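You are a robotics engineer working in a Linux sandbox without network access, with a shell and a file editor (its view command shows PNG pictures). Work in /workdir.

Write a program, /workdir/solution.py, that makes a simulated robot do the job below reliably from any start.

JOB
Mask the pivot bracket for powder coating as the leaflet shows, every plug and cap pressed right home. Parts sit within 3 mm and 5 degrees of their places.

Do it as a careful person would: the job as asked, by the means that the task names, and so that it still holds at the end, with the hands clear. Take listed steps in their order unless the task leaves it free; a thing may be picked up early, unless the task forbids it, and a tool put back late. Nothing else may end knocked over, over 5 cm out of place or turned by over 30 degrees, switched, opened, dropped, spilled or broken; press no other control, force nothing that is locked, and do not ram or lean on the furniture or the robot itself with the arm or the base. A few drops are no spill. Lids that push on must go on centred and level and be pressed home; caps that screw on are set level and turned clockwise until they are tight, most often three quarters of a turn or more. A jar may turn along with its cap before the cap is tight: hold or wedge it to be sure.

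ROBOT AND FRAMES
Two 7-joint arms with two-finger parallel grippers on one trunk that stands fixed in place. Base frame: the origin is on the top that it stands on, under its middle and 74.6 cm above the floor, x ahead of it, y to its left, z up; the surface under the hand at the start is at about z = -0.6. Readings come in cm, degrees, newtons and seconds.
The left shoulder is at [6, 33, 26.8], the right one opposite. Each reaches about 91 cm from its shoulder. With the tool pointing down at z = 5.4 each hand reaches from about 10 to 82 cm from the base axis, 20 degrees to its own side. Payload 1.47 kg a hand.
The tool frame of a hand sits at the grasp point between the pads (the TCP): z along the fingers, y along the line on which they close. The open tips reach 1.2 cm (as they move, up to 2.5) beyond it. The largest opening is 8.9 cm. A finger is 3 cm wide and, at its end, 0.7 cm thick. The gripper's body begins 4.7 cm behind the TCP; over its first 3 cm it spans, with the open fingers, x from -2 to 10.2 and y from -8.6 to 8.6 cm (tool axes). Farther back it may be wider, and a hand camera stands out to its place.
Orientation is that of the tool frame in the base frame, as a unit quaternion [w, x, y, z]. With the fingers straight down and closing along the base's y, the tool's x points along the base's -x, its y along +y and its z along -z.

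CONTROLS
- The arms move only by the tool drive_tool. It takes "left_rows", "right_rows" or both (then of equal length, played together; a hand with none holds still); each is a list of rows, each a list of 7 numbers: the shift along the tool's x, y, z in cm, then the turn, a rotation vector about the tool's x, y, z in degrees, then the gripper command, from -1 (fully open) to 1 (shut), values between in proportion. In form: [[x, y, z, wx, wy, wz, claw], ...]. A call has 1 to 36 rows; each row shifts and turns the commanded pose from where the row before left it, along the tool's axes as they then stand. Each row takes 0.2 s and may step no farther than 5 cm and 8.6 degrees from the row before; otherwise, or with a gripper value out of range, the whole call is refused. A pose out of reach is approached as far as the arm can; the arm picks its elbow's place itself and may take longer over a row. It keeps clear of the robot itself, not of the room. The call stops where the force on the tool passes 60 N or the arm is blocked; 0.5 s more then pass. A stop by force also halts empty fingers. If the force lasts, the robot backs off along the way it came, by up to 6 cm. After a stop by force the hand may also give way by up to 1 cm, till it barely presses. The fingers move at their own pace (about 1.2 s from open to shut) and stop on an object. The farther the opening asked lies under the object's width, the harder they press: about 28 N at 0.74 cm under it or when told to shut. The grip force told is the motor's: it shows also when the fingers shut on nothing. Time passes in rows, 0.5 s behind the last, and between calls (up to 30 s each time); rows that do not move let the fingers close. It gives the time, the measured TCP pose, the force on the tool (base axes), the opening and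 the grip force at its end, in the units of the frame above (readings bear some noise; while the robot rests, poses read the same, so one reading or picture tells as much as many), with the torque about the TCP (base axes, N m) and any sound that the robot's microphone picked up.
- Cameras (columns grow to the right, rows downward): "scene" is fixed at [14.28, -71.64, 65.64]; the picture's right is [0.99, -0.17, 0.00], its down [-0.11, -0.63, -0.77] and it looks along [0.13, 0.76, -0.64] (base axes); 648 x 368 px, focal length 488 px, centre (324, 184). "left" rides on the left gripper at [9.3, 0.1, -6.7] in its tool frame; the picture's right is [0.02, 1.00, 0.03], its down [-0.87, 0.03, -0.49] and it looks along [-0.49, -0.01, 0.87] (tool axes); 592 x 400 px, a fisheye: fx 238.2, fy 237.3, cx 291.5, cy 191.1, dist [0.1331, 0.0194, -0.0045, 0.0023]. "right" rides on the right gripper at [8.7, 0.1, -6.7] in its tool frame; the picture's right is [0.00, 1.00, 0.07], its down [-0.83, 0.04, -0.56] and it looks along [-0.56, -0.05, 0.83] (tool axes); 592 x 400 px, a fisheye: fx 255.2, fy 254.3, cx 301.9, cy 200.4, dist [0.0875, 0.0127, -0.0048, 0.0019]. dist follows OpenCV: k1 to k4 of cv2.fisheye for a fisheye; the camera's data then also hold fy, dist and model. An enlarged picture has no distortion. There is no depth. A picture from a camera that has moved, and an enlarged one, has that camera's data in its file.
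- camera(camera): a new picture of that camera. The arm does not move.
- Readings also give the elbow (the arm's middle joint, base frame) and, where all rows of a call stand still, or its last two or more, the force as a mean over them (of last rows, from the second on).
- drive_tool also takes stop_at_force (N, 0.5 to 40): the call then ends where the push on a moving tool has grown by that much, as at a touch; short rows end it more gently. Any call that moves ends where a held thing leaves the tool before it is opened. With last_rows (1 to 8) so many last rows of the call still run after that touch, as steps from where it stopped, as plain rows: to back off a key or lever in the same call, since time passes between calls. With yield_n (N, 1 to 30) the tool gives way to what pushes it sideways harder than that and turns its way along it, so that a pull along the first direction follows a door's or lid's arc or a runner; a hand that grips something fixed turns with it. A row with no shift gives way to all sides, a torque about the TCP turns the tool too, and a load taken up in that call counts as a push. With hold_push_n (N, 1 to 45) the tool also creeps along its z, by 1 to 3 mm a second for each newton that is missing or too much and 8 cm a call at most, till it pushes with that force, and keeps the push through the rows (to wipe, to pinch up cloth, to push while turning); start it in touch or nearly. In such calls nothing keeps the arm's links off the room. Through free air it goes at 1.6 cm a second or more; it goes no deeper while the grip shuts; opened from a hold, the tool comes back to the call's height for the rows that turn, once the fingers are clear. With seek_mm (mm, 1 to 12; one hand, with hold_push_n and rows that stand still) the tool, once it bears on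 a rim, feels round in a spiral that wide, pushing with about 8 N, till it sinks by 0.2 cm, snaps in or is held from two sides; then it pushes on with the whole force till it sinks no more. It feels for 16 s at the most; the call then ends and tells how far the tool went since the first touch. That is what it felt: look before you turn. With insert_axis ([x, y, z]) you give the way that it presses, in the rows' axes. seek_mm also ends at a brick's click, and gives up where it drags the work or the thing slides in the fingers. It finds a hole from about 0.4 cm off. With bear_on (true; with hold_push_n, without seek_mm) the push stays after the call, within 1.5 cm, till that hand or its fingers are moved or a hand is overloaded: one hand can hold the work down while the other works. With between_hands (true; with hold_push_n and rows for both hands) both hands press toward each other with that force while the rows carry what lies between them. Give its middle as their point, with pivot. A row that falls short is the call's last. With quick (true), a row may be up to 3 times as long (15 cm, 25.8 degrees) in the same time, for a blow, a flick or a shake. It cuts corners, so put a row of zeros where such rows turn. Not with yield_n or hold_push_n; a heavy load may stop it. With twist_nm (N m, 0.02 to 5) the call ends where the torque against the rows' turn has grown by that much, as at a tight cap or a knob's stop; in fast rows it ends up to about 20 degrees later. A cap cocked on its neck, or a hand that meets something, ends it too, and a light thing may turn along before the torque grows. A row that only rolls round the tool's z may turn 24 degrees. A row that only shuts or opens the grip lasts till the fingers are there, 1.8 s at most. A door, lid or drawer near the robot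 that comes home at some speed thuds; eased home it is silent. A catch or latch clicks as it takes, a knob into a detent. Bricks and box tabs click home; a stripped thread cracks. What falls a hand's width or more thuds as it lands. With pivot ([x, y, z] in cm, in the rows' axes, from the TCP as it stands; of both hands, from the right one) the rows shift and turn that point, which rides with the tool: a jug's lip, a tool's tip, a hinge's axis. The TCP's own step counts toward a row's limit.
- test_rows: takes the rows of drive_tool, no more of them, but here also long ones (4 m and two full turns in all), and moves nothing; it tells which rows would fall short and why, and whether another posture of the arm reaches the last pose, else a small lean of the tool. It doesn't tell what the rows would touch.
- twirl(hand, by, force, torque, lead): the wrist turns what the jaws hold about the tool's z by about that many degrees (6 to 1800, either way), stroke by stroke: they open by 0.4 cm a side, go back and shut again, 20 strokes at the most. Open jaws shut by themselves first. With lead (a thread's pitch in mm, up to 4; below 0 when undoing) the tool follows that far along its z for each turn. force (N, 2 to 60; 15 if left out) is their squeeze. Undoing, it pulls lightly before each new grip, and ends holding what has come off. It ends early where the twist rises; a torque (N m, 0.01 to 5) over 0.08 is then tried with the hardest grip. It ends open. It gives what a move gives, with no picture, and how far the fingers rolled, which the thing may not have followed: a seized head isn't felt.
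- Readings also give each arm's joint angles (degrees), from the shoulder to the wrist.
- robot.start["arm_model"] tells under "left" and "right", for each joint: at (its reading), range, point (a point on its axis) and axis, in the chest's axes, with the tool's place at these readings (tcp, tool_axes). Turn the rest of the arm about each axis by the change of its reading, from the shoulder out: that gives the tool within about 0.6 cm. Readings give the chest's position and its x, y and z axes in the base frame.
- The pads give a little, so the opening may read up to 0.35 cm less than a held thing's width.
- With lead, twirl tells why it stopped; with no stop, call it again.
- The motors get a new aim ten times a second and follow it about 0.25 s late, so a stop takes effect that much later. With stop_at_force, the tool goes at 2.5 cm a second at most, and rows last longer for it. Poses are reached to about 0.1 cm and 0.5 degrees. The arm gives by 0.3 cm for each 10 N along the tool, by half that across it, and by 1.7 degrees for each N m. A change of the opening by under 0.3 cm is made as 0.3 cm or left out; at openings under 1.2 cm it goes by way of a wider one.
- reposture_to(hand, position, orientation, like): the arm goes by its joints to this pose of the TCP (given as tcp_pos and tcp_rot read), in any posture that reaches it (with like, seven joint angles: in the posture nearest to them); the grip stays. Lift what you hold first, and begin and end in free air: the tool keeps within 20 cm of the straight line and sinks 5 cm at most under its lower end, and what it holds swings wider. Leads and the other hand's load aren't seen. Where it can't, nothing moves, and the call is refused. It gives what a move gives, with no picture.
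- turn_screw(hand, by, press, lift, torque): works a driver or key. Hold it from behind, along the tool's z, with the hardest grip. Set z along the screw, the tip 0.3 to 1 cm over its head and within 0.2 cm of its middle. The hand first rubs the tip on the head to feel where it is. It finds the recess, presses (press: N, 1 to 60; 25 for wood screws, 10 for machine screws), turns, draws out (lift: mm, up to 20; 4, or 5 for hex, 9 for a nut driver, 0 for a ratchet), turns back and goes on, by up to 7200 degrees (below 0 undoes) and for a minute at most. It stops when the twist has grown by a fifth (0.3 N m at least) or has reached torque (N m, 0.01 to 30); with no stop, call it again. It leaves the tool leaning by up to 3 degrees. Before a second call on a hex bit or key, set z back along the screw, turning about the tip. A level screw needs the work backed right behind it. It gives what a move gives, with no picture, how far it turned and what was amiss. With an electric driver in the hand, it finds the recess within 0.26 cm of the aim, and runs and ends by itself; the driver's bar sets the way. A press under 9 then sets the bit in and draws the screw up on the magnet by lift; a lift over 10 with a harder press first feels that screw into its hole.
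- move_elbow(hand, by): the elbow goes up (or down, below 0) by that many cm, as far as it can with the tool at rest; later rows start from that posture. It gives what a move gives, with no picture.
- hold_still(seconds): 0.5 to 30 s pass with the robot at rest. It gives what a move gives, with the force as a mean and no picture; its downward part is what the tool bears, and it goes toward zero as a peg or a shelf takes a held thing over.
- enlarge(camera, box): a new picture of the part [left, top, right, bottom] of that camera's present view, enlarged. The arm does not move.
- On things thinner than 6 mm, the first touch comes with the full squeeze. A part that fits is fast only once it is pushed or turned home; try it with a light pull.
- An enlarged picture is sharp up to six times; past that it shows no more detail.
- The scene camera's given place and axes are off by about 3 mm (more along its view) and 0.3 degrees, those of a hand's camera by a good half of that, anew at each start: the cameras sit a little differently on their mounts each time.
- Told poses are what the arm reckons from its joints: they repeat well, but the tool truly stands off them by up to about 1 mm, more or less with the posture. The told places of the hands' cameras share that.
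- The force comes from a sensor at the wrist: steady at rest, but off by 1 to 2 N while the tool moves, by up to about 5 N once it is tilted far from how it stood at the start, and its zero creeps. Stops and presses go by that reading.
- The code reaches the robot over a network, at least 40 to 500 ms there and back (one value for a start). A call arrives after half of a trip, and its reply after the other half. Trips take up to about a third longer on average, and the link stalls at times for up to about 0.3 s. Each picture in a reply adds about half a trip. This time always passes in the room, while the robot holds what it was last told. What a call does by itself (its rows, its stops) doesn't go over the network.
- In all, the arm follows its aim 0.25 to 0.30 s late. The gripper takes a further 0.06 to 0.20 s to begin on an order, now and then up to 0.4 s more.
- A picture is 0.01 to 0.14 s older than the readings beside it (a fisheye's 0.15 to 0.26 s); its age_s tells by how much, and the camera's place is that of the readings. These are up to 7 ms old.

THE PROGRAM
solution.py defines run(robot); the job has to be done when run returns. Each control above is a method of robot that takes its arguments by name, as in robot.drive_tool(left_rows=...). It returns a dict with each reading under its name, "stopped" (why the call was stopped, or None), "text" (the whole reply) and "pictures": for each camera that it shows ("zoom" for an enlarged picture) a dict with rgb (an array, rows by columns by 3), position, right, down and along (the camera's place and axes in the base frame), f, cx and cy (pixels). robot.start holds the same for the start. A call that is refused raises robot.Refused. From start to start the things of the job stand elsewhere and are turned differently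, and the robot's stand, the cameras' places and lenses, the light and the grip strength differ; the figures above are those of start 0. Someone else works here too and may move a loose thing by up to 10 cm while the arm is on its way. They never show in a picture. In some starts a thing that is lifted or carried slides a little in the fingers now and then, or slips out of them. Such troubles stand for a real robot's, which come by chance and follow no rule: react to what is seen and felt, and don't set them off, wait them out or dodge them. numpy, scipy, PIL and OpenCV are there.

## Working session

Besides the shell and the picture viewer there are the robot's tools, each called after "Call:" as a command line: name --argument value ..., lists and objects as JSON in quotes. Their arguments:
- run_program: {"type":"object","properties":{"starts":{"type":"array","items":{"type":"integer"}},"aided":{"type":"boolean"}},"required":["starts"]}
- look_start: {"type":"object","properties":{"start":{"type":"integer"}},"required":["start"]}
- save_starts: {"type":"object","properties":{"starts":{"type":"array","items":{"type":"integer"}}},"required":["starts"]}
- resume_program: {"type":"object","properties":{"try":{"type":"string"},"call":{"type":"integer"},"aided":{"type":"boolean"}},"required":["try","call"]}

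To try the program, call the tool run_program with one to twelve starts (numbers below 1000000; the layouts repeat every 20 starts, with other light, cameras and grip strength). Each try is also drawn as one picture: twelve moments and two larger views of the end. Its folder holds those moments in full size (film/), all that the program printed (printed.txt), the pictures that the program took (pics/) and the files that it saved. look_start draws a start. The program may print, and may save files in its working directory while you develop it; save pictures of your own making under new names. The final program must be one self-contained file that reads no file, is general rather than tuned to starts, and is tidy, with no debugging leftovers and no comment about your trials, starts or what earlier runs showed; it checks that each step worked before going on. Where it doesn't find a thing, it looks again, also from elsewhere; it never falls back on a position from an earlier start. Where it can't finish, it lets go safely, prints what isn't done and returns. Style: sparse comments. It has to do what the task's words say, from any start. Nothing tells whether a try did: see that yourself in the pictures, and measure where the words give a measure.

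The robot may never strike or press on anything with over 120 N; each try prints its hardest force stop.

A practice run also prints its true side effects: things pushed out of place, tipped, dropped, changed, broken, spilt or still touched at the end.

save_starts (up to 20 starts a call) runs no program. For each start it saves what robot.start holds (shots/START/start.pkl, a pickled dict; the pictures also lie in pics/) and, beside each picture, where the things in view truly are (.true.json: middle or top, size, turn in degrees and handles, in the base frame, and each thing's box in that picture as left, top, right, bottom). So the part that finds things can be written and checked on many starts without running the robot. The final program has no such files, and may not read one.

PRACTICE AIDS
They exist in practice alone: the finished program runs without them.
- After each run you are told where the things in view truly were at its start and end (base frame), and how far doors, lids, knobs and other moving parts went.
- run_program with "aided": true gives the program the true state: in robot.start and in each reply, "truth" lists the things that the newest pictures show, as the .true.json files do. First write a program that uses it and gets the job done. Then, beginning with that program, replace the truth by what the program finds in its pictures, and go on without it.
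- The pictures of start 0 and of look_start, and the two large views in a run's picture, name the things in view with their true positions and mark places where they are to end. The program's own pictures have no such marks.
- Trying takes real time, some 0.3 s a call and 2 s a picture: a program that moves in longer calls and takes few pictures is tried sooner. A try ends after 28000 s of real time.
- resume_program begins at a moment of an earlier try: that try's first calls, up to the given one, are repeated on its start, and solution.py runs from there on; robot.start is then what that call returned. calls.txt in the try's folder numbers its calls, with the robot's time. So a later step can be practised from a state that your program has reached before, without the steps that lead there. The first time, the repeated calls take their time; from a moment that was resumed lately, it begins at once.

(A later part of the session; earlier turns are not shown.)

Call:
run_program --starts '[8,9,11,12,14,15]' --aided true

```text
start 8: the program ran to its end; ended at 1272 s after 1138 calls; force stops 1, the hardest at 106 N; side effects: none; picture: runs/020_start8/film.png
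truly, at the start (base frame, cm): medium masking plug middle [35.1, 34.1, 2.1], turned -162.0 degrees; medium masking plug middle [37.9, 29.4, 2.1], turned -54.0 degrees; large masking plug middle [32.3, 38.9, 2.1], turned -60.0 degrees; small masking plug middle [27.5, 36.0, 2.1], turned 141.0 degrees; small masking plug middle [30.4, 31.3, 2.1], turned 173.0 degrees; small masking plug middle [33.2, 26.6, 2.1], turned -139.0 degrees; small masking plug middle [22.8, 33.2, 2.1], turned -143.0 degrees; small masking plug middle [25.6, 28.5, 2.1], turned -67.0 degrees; thin masking cap middle [42.9, -31.0, 3.0], turned 135.0 degrees; thin masking cap middle [39.6, -36.2, 3.0], turned 158.0 degrees; thin masking cap middle [35.8, -28.4, 2.3], turned 162.0 degrees; thin masking cap middle [34.8, -33.2, 3.0], turned -176.0 degrees; wide masking cap middle [41.8, -27.5, 3.3], turned -130.0 degrees; wide masking cap middle [37.9, -24.5, 3.3], turned 83.0 degrees; leaflet middle [63.5, -0.2, 13.1], turned -81.0 degrees; plug board middle [30.4, 31.3, 0.8], turned -59.0 degrees
truly, at the end (base frame, cm): medium masking plug middle [40.0, -9.5, 6.1], turned 105.0 degrees; medium masking plug middle [35.3, 9.1, 6.1], turned -76.0 degrees; large masking plug middle [36.6, -0.4, 4.6], turned -150.0 degrees; small masking plug middle [29.6, 8.1, 2.7], turned 111.0 degrees; small masking plug middle [34.6, -11.3, 2.7], turned 128.0 degrees; small masking plug middle [31.7, -1.7, 2.7], turned -170.0 degrees; small masking plug middle [42.7, -3.5, 8.7], turned -143.0 degrees; small masking plug middle [40.5, 5.2, 8.8], turned -35.0 degrees; thin masking cap middle [35.3, 4.4, 3.6], turned -92.0 degrees; thin masking cap middle [37.8, -5.3, 3.6], turned -37.0 degrees; thin masking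 cap middle [30.7, 3.2, 3.6], turned -95.0 degrees; thin masking cap middle [33.2, -6.5, 3.6], turned -156.0 degrees; wide masking cap middle [39.0, 11.0, 9.9], turned -65.0 degrees; wide masking cap middle [44.2, -9.3, 9.9], turned 148.0 degrees; plug board middle [30.3, 31.3, 0.8], turned -59.0 degrees; peg board middle [39.9, -30.4, 1.3], turned -100.0 degrees

start 9: the program ran to its end; ended at 999 s after 936 calls; force stops 0; side effects: none; picture: runs/020_start9/film.png
truly, at the start (base frame, cm): medium masking plug middle [26.8, 25.4, 1.7], turned 25.0 degrees; medium masking plug middle [29.9, 20.9, 1.7], turned 120.0 degrees; large masking plug middle [23.7, 30.0, 1.7], turned 81.0 degrees; small masking plug middle [19.2, 26.9, 1.7], turned -7.0 degrees; small masking plug middle [22.3, 22.3, 1.7], turned -105.0 degrees; small masking plug middle [25.4, 17.8, 1.7], turned 2.0 degrees; small masking plug middle [5.0, 11.0, 0.2], turned 127.0 degrees; small masking plug middle [17.8, 19.2, 1.7], turned -142.0 degrees; thin masking cap middle [42.7, -42.0, 2.6], turned 139.0 degrees; thin masking cap middle [41.8, -46.4, 2.6], turned 165.0 degrees; thin masking cap middle [39.1, -41.9, 1.9], turned -34.0 degrees; thin masking cap middle [36.5, -45.4, 2.6], turned 13.0 degrees; wide masking cap middle [47.2, -36.2, 2.9], turned -67.0 degrees; wide masking cap middle [40.0, -34.0, 2.2], turned -35.0 degrees; leaflet middle [59.5, 3.8, 12.7], turned -62.0 degrees; plug board middle [22.3, 22.3, 0.3], turned -56.0 degrees
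truly, at the end (base frame, cm): medium masking plug middle [39.2, -15.1, 5.6], turned -60.0 degrees; medium masking plug middle [29.5, 1.5, 5.6], turned 121.0 degrees; large masking plug middle [33.4, -7.4, 4.1], turned -4.0 degrees; small masking plug middle [24.3, -1.1, 2.3], turned 113.0 degrees; small masking plug middle [34.5, -18.3, 2.3], turned -136.0 degrees; small masking plug middle [29.0, -9.9, 2.3], turned 2.0 degrees; small masking plug middle [40.1, -8.7, 8.3], turned 105.0 degrees; small masking plug middle [35.6, -0.9, 8.3], turned -82.0 degrees; thin masking cap middle [30.9, -3.1, 3.2], turned -44.0 degrees; thin masking cap middle [35.9, -11.7, 3.2], turned -1.0 degrees; thin masking cap middle [31.8, -14.1, 3.2], turned -172.0 degrees; thin masking cap middle [26.7, -5.5, 3.2], turned 132.0 degrees; wide masking cap middle [32.6, 4.3, 9.5], turned 38.0 degrees; wide masking cap middle [43.2, -13.8, 9.5], turned 138.0 degrees; offcuts tub middle [38.1, 50.7, 4.4], turned -58.0 degrees; peg board middle [42.5, -40.3, 0.8], turned -110.0 degrees

start 11: the program ran to its end; ended at 1393 s after 1173 calls; force stops 0; side effects: none; picture: runs/020_start11/film.png
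truly, at the start (base frame, cm): medium masking plug middle [33.5, 37.9, 2.3], turned 27.0 degrees; medium masking plug middle [18.6, 20.8, 1.1], turned 131.0 degrees; large masking plug middle [31.1, 42.9, 2.3], turned -94.0 degrees; small masking plug middle [26.2, 40.6, 2.3], turned 75.0 degrees; small masking plug middle [28.5, 35.6, 2.3], turned -1.0 degrees; small masking plug middle [30.8, 30.6, 2.3], turned 47.0 degrees; small masking plug middle [21.2, 38.2, 2.3], turned 155.0 degrees; small masking plug middle [23.5, 33.3, 2.3], turned -102.0 degrees; thin masking cap middle [26.9, -26.8, 3.2], turned 174.0 degrees; thin masking cap middle [30.6, -30.5, 3.2], turned 64.0 degrees; thin masking cap middle [22.6, -28.5, 3.2], turned -153.0 degrees; thin masking cap middle [20.5, -31.4, 3.2], turned 49.0 degrees; wide masking cap middle [24.6, -18.7, 3.5], turned 177.0 degrees; wide masking cap middle [18.3, -23.2, 3.5], turned -164.0 degrees; leaflet middle [56.3, 4.6, 13.3], turned -86.0 degrees; plug board middle [28.5, 35.6, 0.9], turned -65.0 degrees
truly, at the end (base frame, cm): medium masking plug middle [29.9, 11.9, 6.2], turned -90.0 degrees; medium masking plug middle [30.1, -7.3, 6.2], turned 91.0 degrees; large masking plug middle [28.9, 2.3, 4.7], turned 131.0 degrees; small masking plug middle [24.4, -7.7, 2.9], turned 30.0 degrees; small masking plug middle [34.0, 6.9, 8.9], turned -9.0 degrees; small masking plug middle [23.8, 2.3, 2.9], turned -12.0 degrees; small masking plug middle [34.1, -2.1, 8.9], turned 124.0 degrees; small masking plug middle [24.2, 12.3, 2.9], turned 16.0 degrees; thin masking cap middle [28.8, 7.3, 3.8], turned -126.0 degrees; thin masking cap middle [28.9, -2.7, 3.8], turned -172.0 degrees; thin masking cap middle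 [24.0, 7.3, 3.8], turned -153.0 degrees; thin masking cap middle [24.1, -2.7, 3.8], turned 49.0 degrees; wide masking cap middle [34.0, 12.8, 10.1], turned -153.0 degrees; wide masking cap middle [34.2, -8.1, 10.1], turned -134.0 degrees; plug board middle [28.4, 35.6, 0.9], turned -65.0 degrees; peg board middle [23.2, -27.0, 1.4], turned -67.0 degrees

start 12: the program ran to its end; ended at 1067 s after 948 calls; force stops 1, the hardest at 60 N; side effects: none; picture: runs/020_start12/film.png
truly, at the start (base frame, cm): medium masking plug middle [26.3, 17.1, 1.4], turned -166.0 degrees; medium masking plug middle [26.5, 11.6, 1.4], turned 134.0 degrees; large masking plug middle [26.2, 22.6, 1.4], turned 89.0 degrees; small masking plug middle [20.7, 22.4, 1.4], turned -138.0 degrees; small masking plug middle [20.8, 16.9, 1.4], turned 144.0 degrees; small masking plug middle [37.3, 14.4, -0.1], turned 79.0 degrees; small masking plug middle [18.8, 32.6, -0.1], turned -12.0 degrees; small masking plug middle [15.3, 16.8, 1.4], turned 53.0 degrees; thin masking cap middle [41.5, -35.5, 2.3], turned 42.0 degrees; thin masking cap middle [43.2, -40.9, 2.3], turned -148.0 degrees; thin masking cap middle [34.7, -37.6, 2.3], turned 58.0 degrees; thin masking cap middle [38.3, -41.5, 2.3], turned -44.0 degrees; wide masking cap middle [38.6, -28.6, 2.6], turned 114.0 degrees; wide masking cap middle [31.7, -33.8, 2.6], turned 74.0 degrees; leaflet middle [62.6, -10.5, 12.4], turned -76.0 degrees; plug board middle [20.8, 16.9, 0.0], turned -88.0 degrees
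truly, at the end (base frame, cm): medium masking plug middle [41.1, -14.4, 5.3], turned 75.0 degrees; medium masking plug middle [38.1, 4.6, 5.3], turned 98.0 degrees; large masking plug middle [38.5, -5.1, 3.8], turned 46.0 degrees; small masking plug middle [32.4, 4.1, 2.0], turned -79.0 degrees; small masking plug middle [33.6, -5.8, 2.0], turned 157.0 degrees; small masking plug middle [43.0, 0.2, 8.0], turned -134.0 degrees; small masking plug middle [44.4, -8.7, 8.0], turned -79.0 degrees; small masking plug middle [35.5, -15.7, 2.0], turned 158.0 degrees; thin masking cap middle [39.3, -10.0, 2.9], turned -143.0 degrees; thin masking cap middle [37.7, -0.1, 2.9], turned 35.0 degrees; thin masking cap middle [34.6, -10.8, 2.9], turned 136.0 degrees; thin masking cap middle [33.0, -0.9, 2.9], turned 29.0 degrees; wide masking cap middle [42.0, 6.1, 9.2], turned 172.0 degrees; wide masking cap middle [45.3, -14.6, 9.2], turned 135.0 degrees; peg board middle [37.6, -36.8, 0.5], turned -73.0 degrees; plug board middle [20.8, 16.9, 0.0], turned -88.0 degrees

start 14: the program ran to its end; ended at 982 s after 914 calls; force stops 0; side effects: none; picture: runs/020_start14/film.png
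truly, at the start (base frame, cm): medium masking plug middle [28.1, 21.8, 2.2], turned -136.0 degrees; medium masking plug middle [40.5, 13.7, 1.0], turned 150.0 degrees; large masking plug middle [48.3, 34.4, 1.6], turned -172.0 degrees; small masking plug middle [22.4, 27.0, 2.2], turned 179.0 degrees; small masking plug middle [22.6, 21.5, 2.2], turned -12.0 degrees; small masking plug middle [22.8, 16.1, 2.2], turned 178.0 degrees; small masking plug middle [16.9, 26.8, 2.2], turned 129.0 degrees; small masking plug middle [17.1, 21.3, 2.2], turned 61.0 degrees; thin masking cap middle [34.5, -35.3, 2.4], turned -38.0 degrees; thin masking cap middle [40.4, -41.4, 3.1], turned 117.0 degrees; thin masking cap middle [30.9, -40.3, 3.1], turned 158.0 degrees; thin masking cap middle [31.6, -43.1, 3.1], turned 29.0 degrees; wide masking cap middle [34.9, -29.8, 3.4], turned 45.0 degrees; wide masking cap middle [28.5, -33.9, 3.4], turned 127.0 degrees; leaflet middle [60.6, -12.3, 13.2], turned -103.0 degrees; plug board middle [22.6, 21.5, 0.8], turned -88.0 degrees
truly, at the end (base frame, cm): medium masking plug middle [38.6, 1.8, 6.1], turned 96.0 degrees; medium masking plug middle [40.6, -17.3, 6.1], turned 98.0 degrees; large masking plug middle [38.5, -7.9, 4.6], turned 95.0 degrees; small masking plug middle [32.8, 1.6, 2.8], turned -136.0 degrees; small masking plug middle [35.0, -18.3, 2.8], turned 17.0 degrees; small masking plug middle [33.5, -8.4, 2.8], turned 163.0 degrees; small masking plug middle [44.1, -11.8, 8.8], turned 159.0 degrees; small masking plug middle [43.2, -2.9, 8.8], turned 119.0 degrees; thin masking cap middle [34.3, -13.4, 3.7], turned 135.0 degrees; thin masking cap middle [39.0, -12.9, 3.7], turned -87.0 degrees; thin masking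 cap middle [33.2, -3.5, 3.7], turned -153.0 degrees; thin masking cap middle [38.0, -2.9, 3.7], turned -108.0 degrees; wide masking cap middle [42.5, 3.1, 10.0], turned 101.0 degrees; wide masking cap middle [44.8, -17.8, 10.0], turned 171.0 degrees; peg board middle [33.6, -37.5, 1.3], turned -64.0 degrees; plug board middle [22.6, 21.6, 0.8], turned -88.0 degrees

start 15: the program ran to its end; ended at 1135 s after 1021 calls; force stops 0; side effects: none; picture: runs/020_start15/film.png
truly, at the start (base frame, cm): medium masking plug middle [33.9, 15.7, 1.6], turned 108.0 degrees; medium masking plug middle [37.0, 11.1, 1.6], turned 82.0 degrees; large masking plug middle [44.0, 25.6, 1.0], turned 27.0 degrees; small masking plug middle [26.3, 17.2, 1.6], turned -105.0 degrees; small masking plug middle [29.4, 12.6, 1.6], turned -29.0 degrees; small masking plug middle [32.5, 8.0, 1.6], turned 167.0 degrees; small masking plug middle [20.9, 29.5, 0.1], turned 147.0 degrees; small masking plug middle [24.8, 9.5, 1.6], turned 174.0 degrees; thin masking cap middle [39.0, -36.5, 2.5], turned 50.0 degrees; thin masking cap middle [44.2, -44.0, 2.5], turned -175.0 degrees; thin masking cap middle [34.5, -42.3, 2.5], turned 171.0 degrees; thin masking cap middle [39.6, -46.4, 2.5], turned 4.0 degrees; wide masking cap middle [39.6, -33.3, 2.8], turned 59.0 degrees; wide masking cap middle [33.5, -34.9, 2.8], turned -77.0 degrees; plug board middle [29.4, 12.6, 0.2], turned -56.0 degrees; peg board middle [38.5, -39.4, 0.7], turned -57.0 degrees
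truly, at the end (base frame, cm): medium masking plug middle [41.9, -20.1, 5.5], turned 105.0 degrees; medium masking plug middle [37.0, -1.5, 5.5], turned 105.0 degrees; large masking plug middle [38.4, -11.1, 4.1], turned -63.0 degrees; small masking plug middle [31.4, -2.6, 2.2], turned -133.0 degrees; small masking plug middle [36.5, -21.9, 2.2], turned -44.0 degrees; small masking plug middle [33.6, -12.4, 2.2], turned 167.0 degrees; small masking plug middle [46.0, 32.0, 0.1], turned 158.0 degrees; small masking plug middle [42.3, -5.4, 8.2], turned 174.0 degrees; thin masking cap middle [32.5, -7.5, 3.1], turned 140.0 degrees; thin masking cap middle [39.7, -15.9, 3.1], turned -89.0 degrees; thin masking cap middle [35.0, -17.2, 3.1], turned -84.0 degrees; thin masking cap middle [37.1, -6.3, 3.1], turned -136.0 degrees; wide masking cap middle [40.7, 0.4, 9.4], turned 134.0 degrees; wide masking cap middle [46.1, -19.9, 9.4], turned 12.0 degrees; peg board middle [38.5, -39.4, 0.7], turned -57.0 degrees; offcuts tub middle [51.7, 48.0, 4.3], turned -71.0 degrees
Not done: a hole has no small plug pressed home.
```

```bash
cd /workdir && ls && wc -l src/*.py dev/exp.py && grep -n -i "stop" runs/020_start8/out.txt | head -40
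```

```text
dev
pics
runs
shots
solution.py
src
start0
  343 src/a_base.py
  229 src/b_scene.py
  289 src/c_parts.py
  172 src/d_bench.py
  233 src/e_plan.py
  469 src/f_job.py
   87 dev/exp.py
 1822 total
181: 943    ! [] stopped in row 34 (right hand): the force on the tool passed its limit at 106 N (the readi F [1.2 0.4 5.7]
182: 943 MISS in go : stopped in row 34 (right hand): the force on the tool passed its limit at 106 N (the readings are from after the stop); the commanded pose is now the measured one | [28.95  4.72  9.04] 382.1817234308849 -33.807984823645974 [  43.9   64.    15.5   55.1 -176.4  -90.8 -148.7] 1.17 11.5 ['go', 'move']
```

```bash
cd /workdir && cat src/a_base.py
```

```text
"""Masks the pivot bracket: finds every plug and cap, sets it on its seat and presses it home.

Lengths are in cm, angles in degrees, forces in newtons. A hand's pose is its TCP, the heading of
its camera side (yaw) and its lean (tilt; above zero with the camera side up).
"""
import contextlib
import copy

import cv2
import numpy as np
from scipy import ndimage
from scipy.spatial.transform import Rotation

X, Y, Z = np.eye(3)
TIP = 2.48
PAD = 1.6
WIDE_OPEN = 8.9
SIDEWAYS_GIVE = 0.035


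def unit(v):
    v = np.asarray(v, float)
    return v / (np.linalg.norm(v, axis=-1, keepdims=True) + 1e-12)


def turn(vector):
    return Rotation.from_rotvec(np.radians(vector)).as_matrix()


def heading(v):
    return float(np.degrees(np.arctan2(v[1], v[0])))


def level(yaw):
    return np.array([np.cos(np.radians(yaw)), np.sin(np.radians(yaw)), 0.0])


def wrap(angle):
    return (angle + 180) % 360 - 180


def between(a, b):
    return float(np.degrees(np.arccos(np.clip(unit(a) @ unit(b), -1, 1))))


def tool_axes(yaw, tilt):
    return turn(Z * yaw) @ turn(-Y * tilt) @ np.diag([1.0, -1.0, -1.0])


def crosses_box(points, eye, low, high):
    """Whether the line of sight from each point to the eye passes through a box."""
    way = eye - points
    way = np.where(np.abs(way) < 1e-9, 1e-9, way)
    a, b = (np.array(low) - points) / way, (np.array(high) - points) / way
    return np.maximum(np.minimum(a, b).max(-1), 0) < np.minimum(np.maximum(a, b).min(-1), 1)


class View:
    """A picture of a hand camera, with the hand's pose and opening when it was taken."""

    def __init__(self, picture, tcp, tool, opening, mount):
        self.rgb = picture.get('rgb')
        self.told_eye = np.array(picture['position'], float)
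        self.told_axes = np.array([picture['right'], picture['down'], picture['along']], float).T
        self.focal = np.array([picture['f'], picture.get('fy', picture['f'])], float)
        self.centre = np.array([picture['cx'], picture['cy']], float)
        self.dist = picture['dist'] if picture.get('model') == 'fisheye' else None
        self.tcp, self.tool, self.opening = tcp, tool, opening
        self.correct(mount)

    def correct(self, mount):
        self.eye = self.told_eye + self.told_axes @ mount[:3]
        self.axes = self.told_axes @ turn(mount[3:])

    def squashed(self, share):
        """This view for a thing that the fingers squeeze to a share of its width."""
        view, y = copy.copy(self), self.tool[:, 1]
        view.eye = self.eye + y * ((self.eye - self.tcp) @ y) * (1 / share - 1)
        view.axes = (np.eye(3) - (1 - share) * np.outer(y, y)) @ self.axes
        return view

    def project(self, points):
        q = (np.asarray(points, float) - self.eye) @ self.axes
        if self.dist is None:
            gain = 1 / np.maximum(q[..., 2], 1e-3)
        else:
            r = np.hypot(q[..., 0], q[..., 1]) + 1e-9
            t = np.arctan2(r, q[..., 2])
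            gain = t * np.polyval([*self.dist[::-1], 1], t * t) / r
        return self.centre + self.focal * q[..., :2] * gain[..., None]

    def ray(self, pixel):
        return unit(self.axes @ np.append((np.asarray(pixel) - self.centre) / self.focal, 1))

    def at_height(self, pixel, z):
        ray = self.ray(pixel)
        return self.eye + ray * (z - self.eye[2]) / min(ray[2], -1e-3)

    def pixels_per_cm(self, point):
        return self.focal[0] / max((point - self.eye) @ self.axes[:, 2], 1.0)

    def shows(self, points, margin=0.25):
        """Whether points lie inside the picture and aren't hidden by the hand itself."""
        points = np.asarray(points, float)
        uv = self.project(points)
        seen = ((uv > 3) & (uv < np.array(self.rgb.shape[1::-1]) - 4)).all(-1)
        local, eye = (points - self.tcp) @ self.tool, (self.eye - self.tcp) @ self.tool
        gap, side = self.opening / 2 - margin, PAD + margin
        tip = TIP - 1.3 * (self.opening / WIDE_OPEN) ** 2 + margin
        for low, high in (([-side, gap, -5], [side, gap + 1.4 + 2 * margin, tip]),
                          ([-side, -gap - 1.4 - 2 * margin, -5], [side, -gap, tip]),
                          ([-side, gap, -9], [side, gap + 5, tip - 4]),
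                          ([-side, -gap - 5, -9], [side, -gap, tip - 4]),
                          ([-3, -5.5, -30], [3.2, 5.5, -4.3])):
            seen &= ~crosses_box(local, eye, low, high)
        return seen


class Miss(Exception):
    """A step did not work."""


class Arm:
    def __init__(self, robot, side):
        self.robot, self.side = robot, side
        self.sign = 1 if side == 'left' else -1
        self.model = {k: np.array(v) for k, v in robot.start['arm_model'][side].items()}
        self.chest = np.array(robot.start['chest position'])
        self.shoulder = self.chest + self.model['point'][0]
        self.claw = -1.0
        self.mount = np.zeros(6)
        self.snaps = 0
        self.read(robot.start)
        self.resync()
        lens = robot.start['pictures'][side]
        lens = dict(lens, position=(lens['position'] - self.tcp) @ self.axes,
                    **{k: lens[k] @ self.axes for k in ('right', 'down', 'along')})
        self.lens = View(lens, np.zeros(3), np.eye(3), WIDE_OPEN, self.mount)

    def read(self, reply):
        w, x, y, z = reply[self.side + '_tcp_rot']
        self.axes = Rotation.from_quat([x, y, z, w]).as_matrix()
        self.tcp = np.array(reply[self.side + '_tcp_pos'], float)
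        self.force = np.array(reply.get(self.side + '_mean force', reply[self.side + '_ft_force']), float)
        self.joints = np.array(reply[self.side + '_joint angles'], float)
        self.opening = reply[self.side + '_gripper_width']
        self.squeeze = reply[self.side + '_grasp_force']
        self.snaps += 'heard: snap' in reply['text']
        self.reply = reply

    @property
    def holding(self):
        return self.squeeze > 2 and self.opening > 0.5

    def bearing(self, point):
        return heading(point - self.shoulder)

    def unwound(self, point, yaw):
        """The same heading, counted so that the wrist needn't pass its end stop."""
        return self.bearing(point) + wrap(yaw - self.bearing(point))

    def chain(self, joints):
        """Points on the joints' axes, those axes, and the tool's pose at these joint angles."""
        m = self.model
        steps = turn(m['axis'] * (joints - m['at'])[:, None])
        rot, shift, points, axes = np.eye(3), self.chest.copy(), [], []
        for step, point, axis in zip(steps, m['point'], m['axis']):
            points.append(rot @ point + shift)
            axes.append(rot @ axis)
            shift = shift + rot @ (point - step @ point)
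            rot = rot @ step
        return np.array(points), np.array(axes), rot @ m['tcp'] + shift, rot @ m['tool_axes'].T

    def posture(self, tcp, yaw, tilt):
        """Joint angles with the elbow up for a pose, and how far they stay from their ends."""
        joints = np.array([-self.sign * self.bearing(tcp), 0, 0, 125, 0, 55,
                           self.sign * (yaw - self.bearing(tcp))], float)
        low, high = self.model['range'].T
        for k in range(30):
            points, axes, at, rot = self.chain(joints)
            goal = tool_axes(yaw, tilt * min(1, k / 15))
            error = np.r_[tcp - at, 20 * Rotation.from_matrix(goal @ rot.T).as_rotvec()]
            jac = np.c_[np.cross(axes, at - points), 20 * axes].T
            inverse = jac.T @ np.linalg.inv(jac @ jac.T + np.eye(6))
            wish = np.clip(joints, low + 25, high - 25) - joints
            wish[2] -= 0.3 * joints[2]
            step = np.degrees(inverse @ error) + (np.eye(7) - inverse @ jac) @ wish * 0.5 * (k < 26)
            joints += step / max(1, np.abs(step).max() / 20)
        slack = np.minimum(joints - low, high - joints).min()
        return joints, slack if np.linalg.norm(error) < 0.3 else -90

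    def drive(self, rows, **options):
        """Plays rows and tells why the call was stopped, if it was."""
        rows = [[float(v) for v in row] + [self.claw] for row in rows]
        self.read(self.robot.drive_tool(**{self.side + '_rows': rows}, **options))
        return self.reply['stopped']

    def resync(self):
        self.aim, self.aim_axes = self.tcp.copy(), self.axes.copy()
        self.yaw = self.unwound(self.tcp, heading(np.cross(Z, self.axes[:, 1])))
        self.yaw += 360 * round((self.bearing(self.tcp) + self.sign * self.joints[6] - self.yaw) / 360)
        self.tilt = float(np.degrees(np.arcsin(self.axes[2, 0])))

    def path(self, poses, step, angle):
        """Steps of x, y, z, yaw and tilt from the present aim through (tcp, yaw, tilt) poses."""
        steps = [np.r_[self.aim, self.yaw, self.tilt]]
        for pose in poses:
            start = steps[-1]
            change = np.hstack(pose) - start
            count = int(np.ceil(max(np.linalg.norm(change[:3]) / step, np.linalg.norm(change[3:]) / angle) - 1e-6))
            steps += [start + change * k / count for k in range(1, count + 1)]
        return steps[1:] or steps

    def rows(self, path):
        skew = np.degrees(Rotation.from_matrix(tool_axes(self.yaw, self.tilt).T @ self.aim_axes).as_rotvec())
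        path = [np.r_[self.aim, self.yaw, self.tilt]] * (int(np.linalg.norm(skew)) + 1 - len(path)) + path
        aim, axes, rows = self.aim, self.aim_axes, []
        for k, pose in enumerate(path, 1):
            new = tool_axes(*pose[3:]) @ turn(skew * (1 - k / len(path)))
            row = np.r_[(pose[:3] - aim) @ axes, np.degrees(Rotation.from_matrix(axes.T @ new).as_rotvec())]
            aim, axes = pose[:3], new
            rows.append(row)
        return rows

    def can(self, poses):
        rows = [row.tolist() + [self.claw] for row in self.rows(self.path(poses, 12, 20))]
        try:
            return self.robot.test_rows(**{self.side + '_rows': rows})['text'].startswith('every row')
        except self.robot.Refused:
            return False

    def follow(self, poses, step=4.5, **options):
        """Goes through poses; tells why it was stopped, if it was."""
        rows = self.rows(self.path(poses, step, 7.5))
        for k in range(0, len(rows), 36):
            stopped = self.drive(rows[k:k + 36], **options)
            if stopped:
                self.resync()
                return stopped
        self.aim, self.yaw, self.tilt = poses[-1]
        self.aim_axes = tool_axes(self.yaw, self.tilt)
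        return None

    def move(self, poses, step=4.5):
        """A move that ends in free air."""
        for _ in range(3):
            stopped = self.follow(poses, step)
            miss = np.linalg.norm(self.tcp - self.aim)
            skew = np.degrees(Rotation.from_matrix(self.axes.T @ self.aim_axes).magnitude())
            if not stopped and miss < 0.2 and skew < 0.8:
                return
            self.resync()
            if stopped or miss > 2.5 or skew > 8:
                break
            poses = poses[-1:]
        if stopped or miss > 0.5 or skew > 2:
            raise Miss(stopped or 'a pose is out of reach')

    def shift(self, by, step=4.5):
        self.move([(self.aim + by, self.yaw, self.tilt)], step)

    def route(self, tcp, yaw, tilt, over):
        """Poses that rise to a height, cross over and come down on a pose."""
        tcp, yaw = np.asarray(tcp, float), self.unwound(tcp, yaw)
        start, end = np.append(self.aim[:2], max(self.aim[2], over)), np.append(tcp[:2], max(tcp[2], over))
        poses = [(start, self.yaw, self.tilt)]
        middle = (start + end) / 2 - self.shoulder * [1, 1, 0]
        reach = min(28, *(np.linalg.norm((p - self.shoulder)[:2]) for p in (start, end)))
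        if np.linalg.norm(middle[:2]) < reach:
            middle[:2] = unit(middle[:2]) * reach
            poses.append((middle + self.shoulder * [1, 1, 0], (self.yaw + yaw) / 2, (self.tilt + tilt) / 2))
        return poses + [(end, yaw, tilt), (tcp, yaw, tilt)]

    def feel(self, goal):
        """Goes slowly to a point; tells whether it met something on the way."""
        for _ in range(3):
            if self.follow([(self.aim + goal - self.tcp, self.yaw, self.tilt)], 0.3, stop_at_force=4):
                return True
            if np.linalg.norm(goal - self.tcp) < 0.06:
                break
        return False

    def push(self, goal, way, force, bias):
        """Pushes straight along a line, up to its goal, a force or a snap; tells how far short it ended.

        The arm bends aside under load, so each step aims off by as much as it is found to bend.
        """
        flat, snaps = np.eye(3) - np.outer(way, way), self.snaps
        for _ in range(30):
            load, left = self.force - bias, (goal - self.tcp) @ way
            if -load @ way > force or left < 0.04:
                break
            step = min(0.35 if -load @ way < 42 else 0.2, left + 0.1)
            lead = (self.aim - self.tcp) @ way
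            bend = flat @ (self.tcp - self.aim - SIDEWAYS_GIVE * load) * (1 + step * (lead > 0.25) / max(lead, 0.8))
            stopped = self.follow([(goal + way * (lead + step - left) - bend, self.yaw, self.tilt)], 0.25)
            if stopped or self.snaps > snaps:
                break
        return (goal - self.tcp) @ way

    def relax(self):
        self.follow([(self.tcp, self.yaw, self.tilt)], 0.8)

    def set_opening(self, width):
        self.claw = float(np.clip(1 - 2 * width / WIDE_OPEN, -1, 1))

    def grip(self, width):
        self.set_opening(width)
        self.drive(np.zeros((2, 6)))

    def snapshot(self):
        picture = self.robot.camera(camera=self.side)['pictures'][self.side]
        return View(picture, self.tcp, self.axes, self.opening, self.mount)

    def zoom(self, point, radius):
        """An enlarged picture of what lies within a radius of a point."""
        local = (point - self.tcp) @ self.axes
        size = np.array(self.lens.rgb.shape[1::-1])
        half = max(self.lens.focal[0] * np.arctan(radius / np.linalg.norm(local - self.lens.eye)), 30)
        middle = np.clip(self.lens.project(local), 20, size - 20)
        box = np.r_[np.maximum(middle - half, 0), np.minimum(middle + half, size)]
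        picture = self.robot.enlarge(camera=self.side, box=[int(v) for v in box])['pictures']['zoom']
        return View(picture, self.tcp, self.axes, self.opening, self.mount)

    def viewpoint(self, point, yaw, tilt, distance):
        """The pose that shows a point clear of the fingers; at a tilt of 25 from straight above."""
        sight = turn(-25 * Y) @ Z
        return point - tool_axes(yaw, tilt) @ (self.lens.eye + distance * sight), yaw, tilt

    def unwind(self, tcp, yaw, tilt):
        """Goes by the joints to a pose with the elbow up, where they have drifted far from that."""
        start, change = self.joints, self.posture(tcp, yaw, tilt)[0] - self.joints
        for share in np.linspace(0, 1, int(np.abs(change).max() / 35) + 1)[1:]:
            joints = start + share * change
            joints[3] -= 12 * np.sin(np.pi * share)
            _, _, at, axes = self.chain(joints)
            x, y, z, w = Rotation.from_matrix(axes).as_quat().tolist()
            with contextlib.suppress(self.robot.Refused):
                self.read(self.robot.reposture_to(hand=self.side, position=at.tolist(),
                                                  orientation=[w, x, y, z], like=joints.tolist()))
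        self.resync()
```

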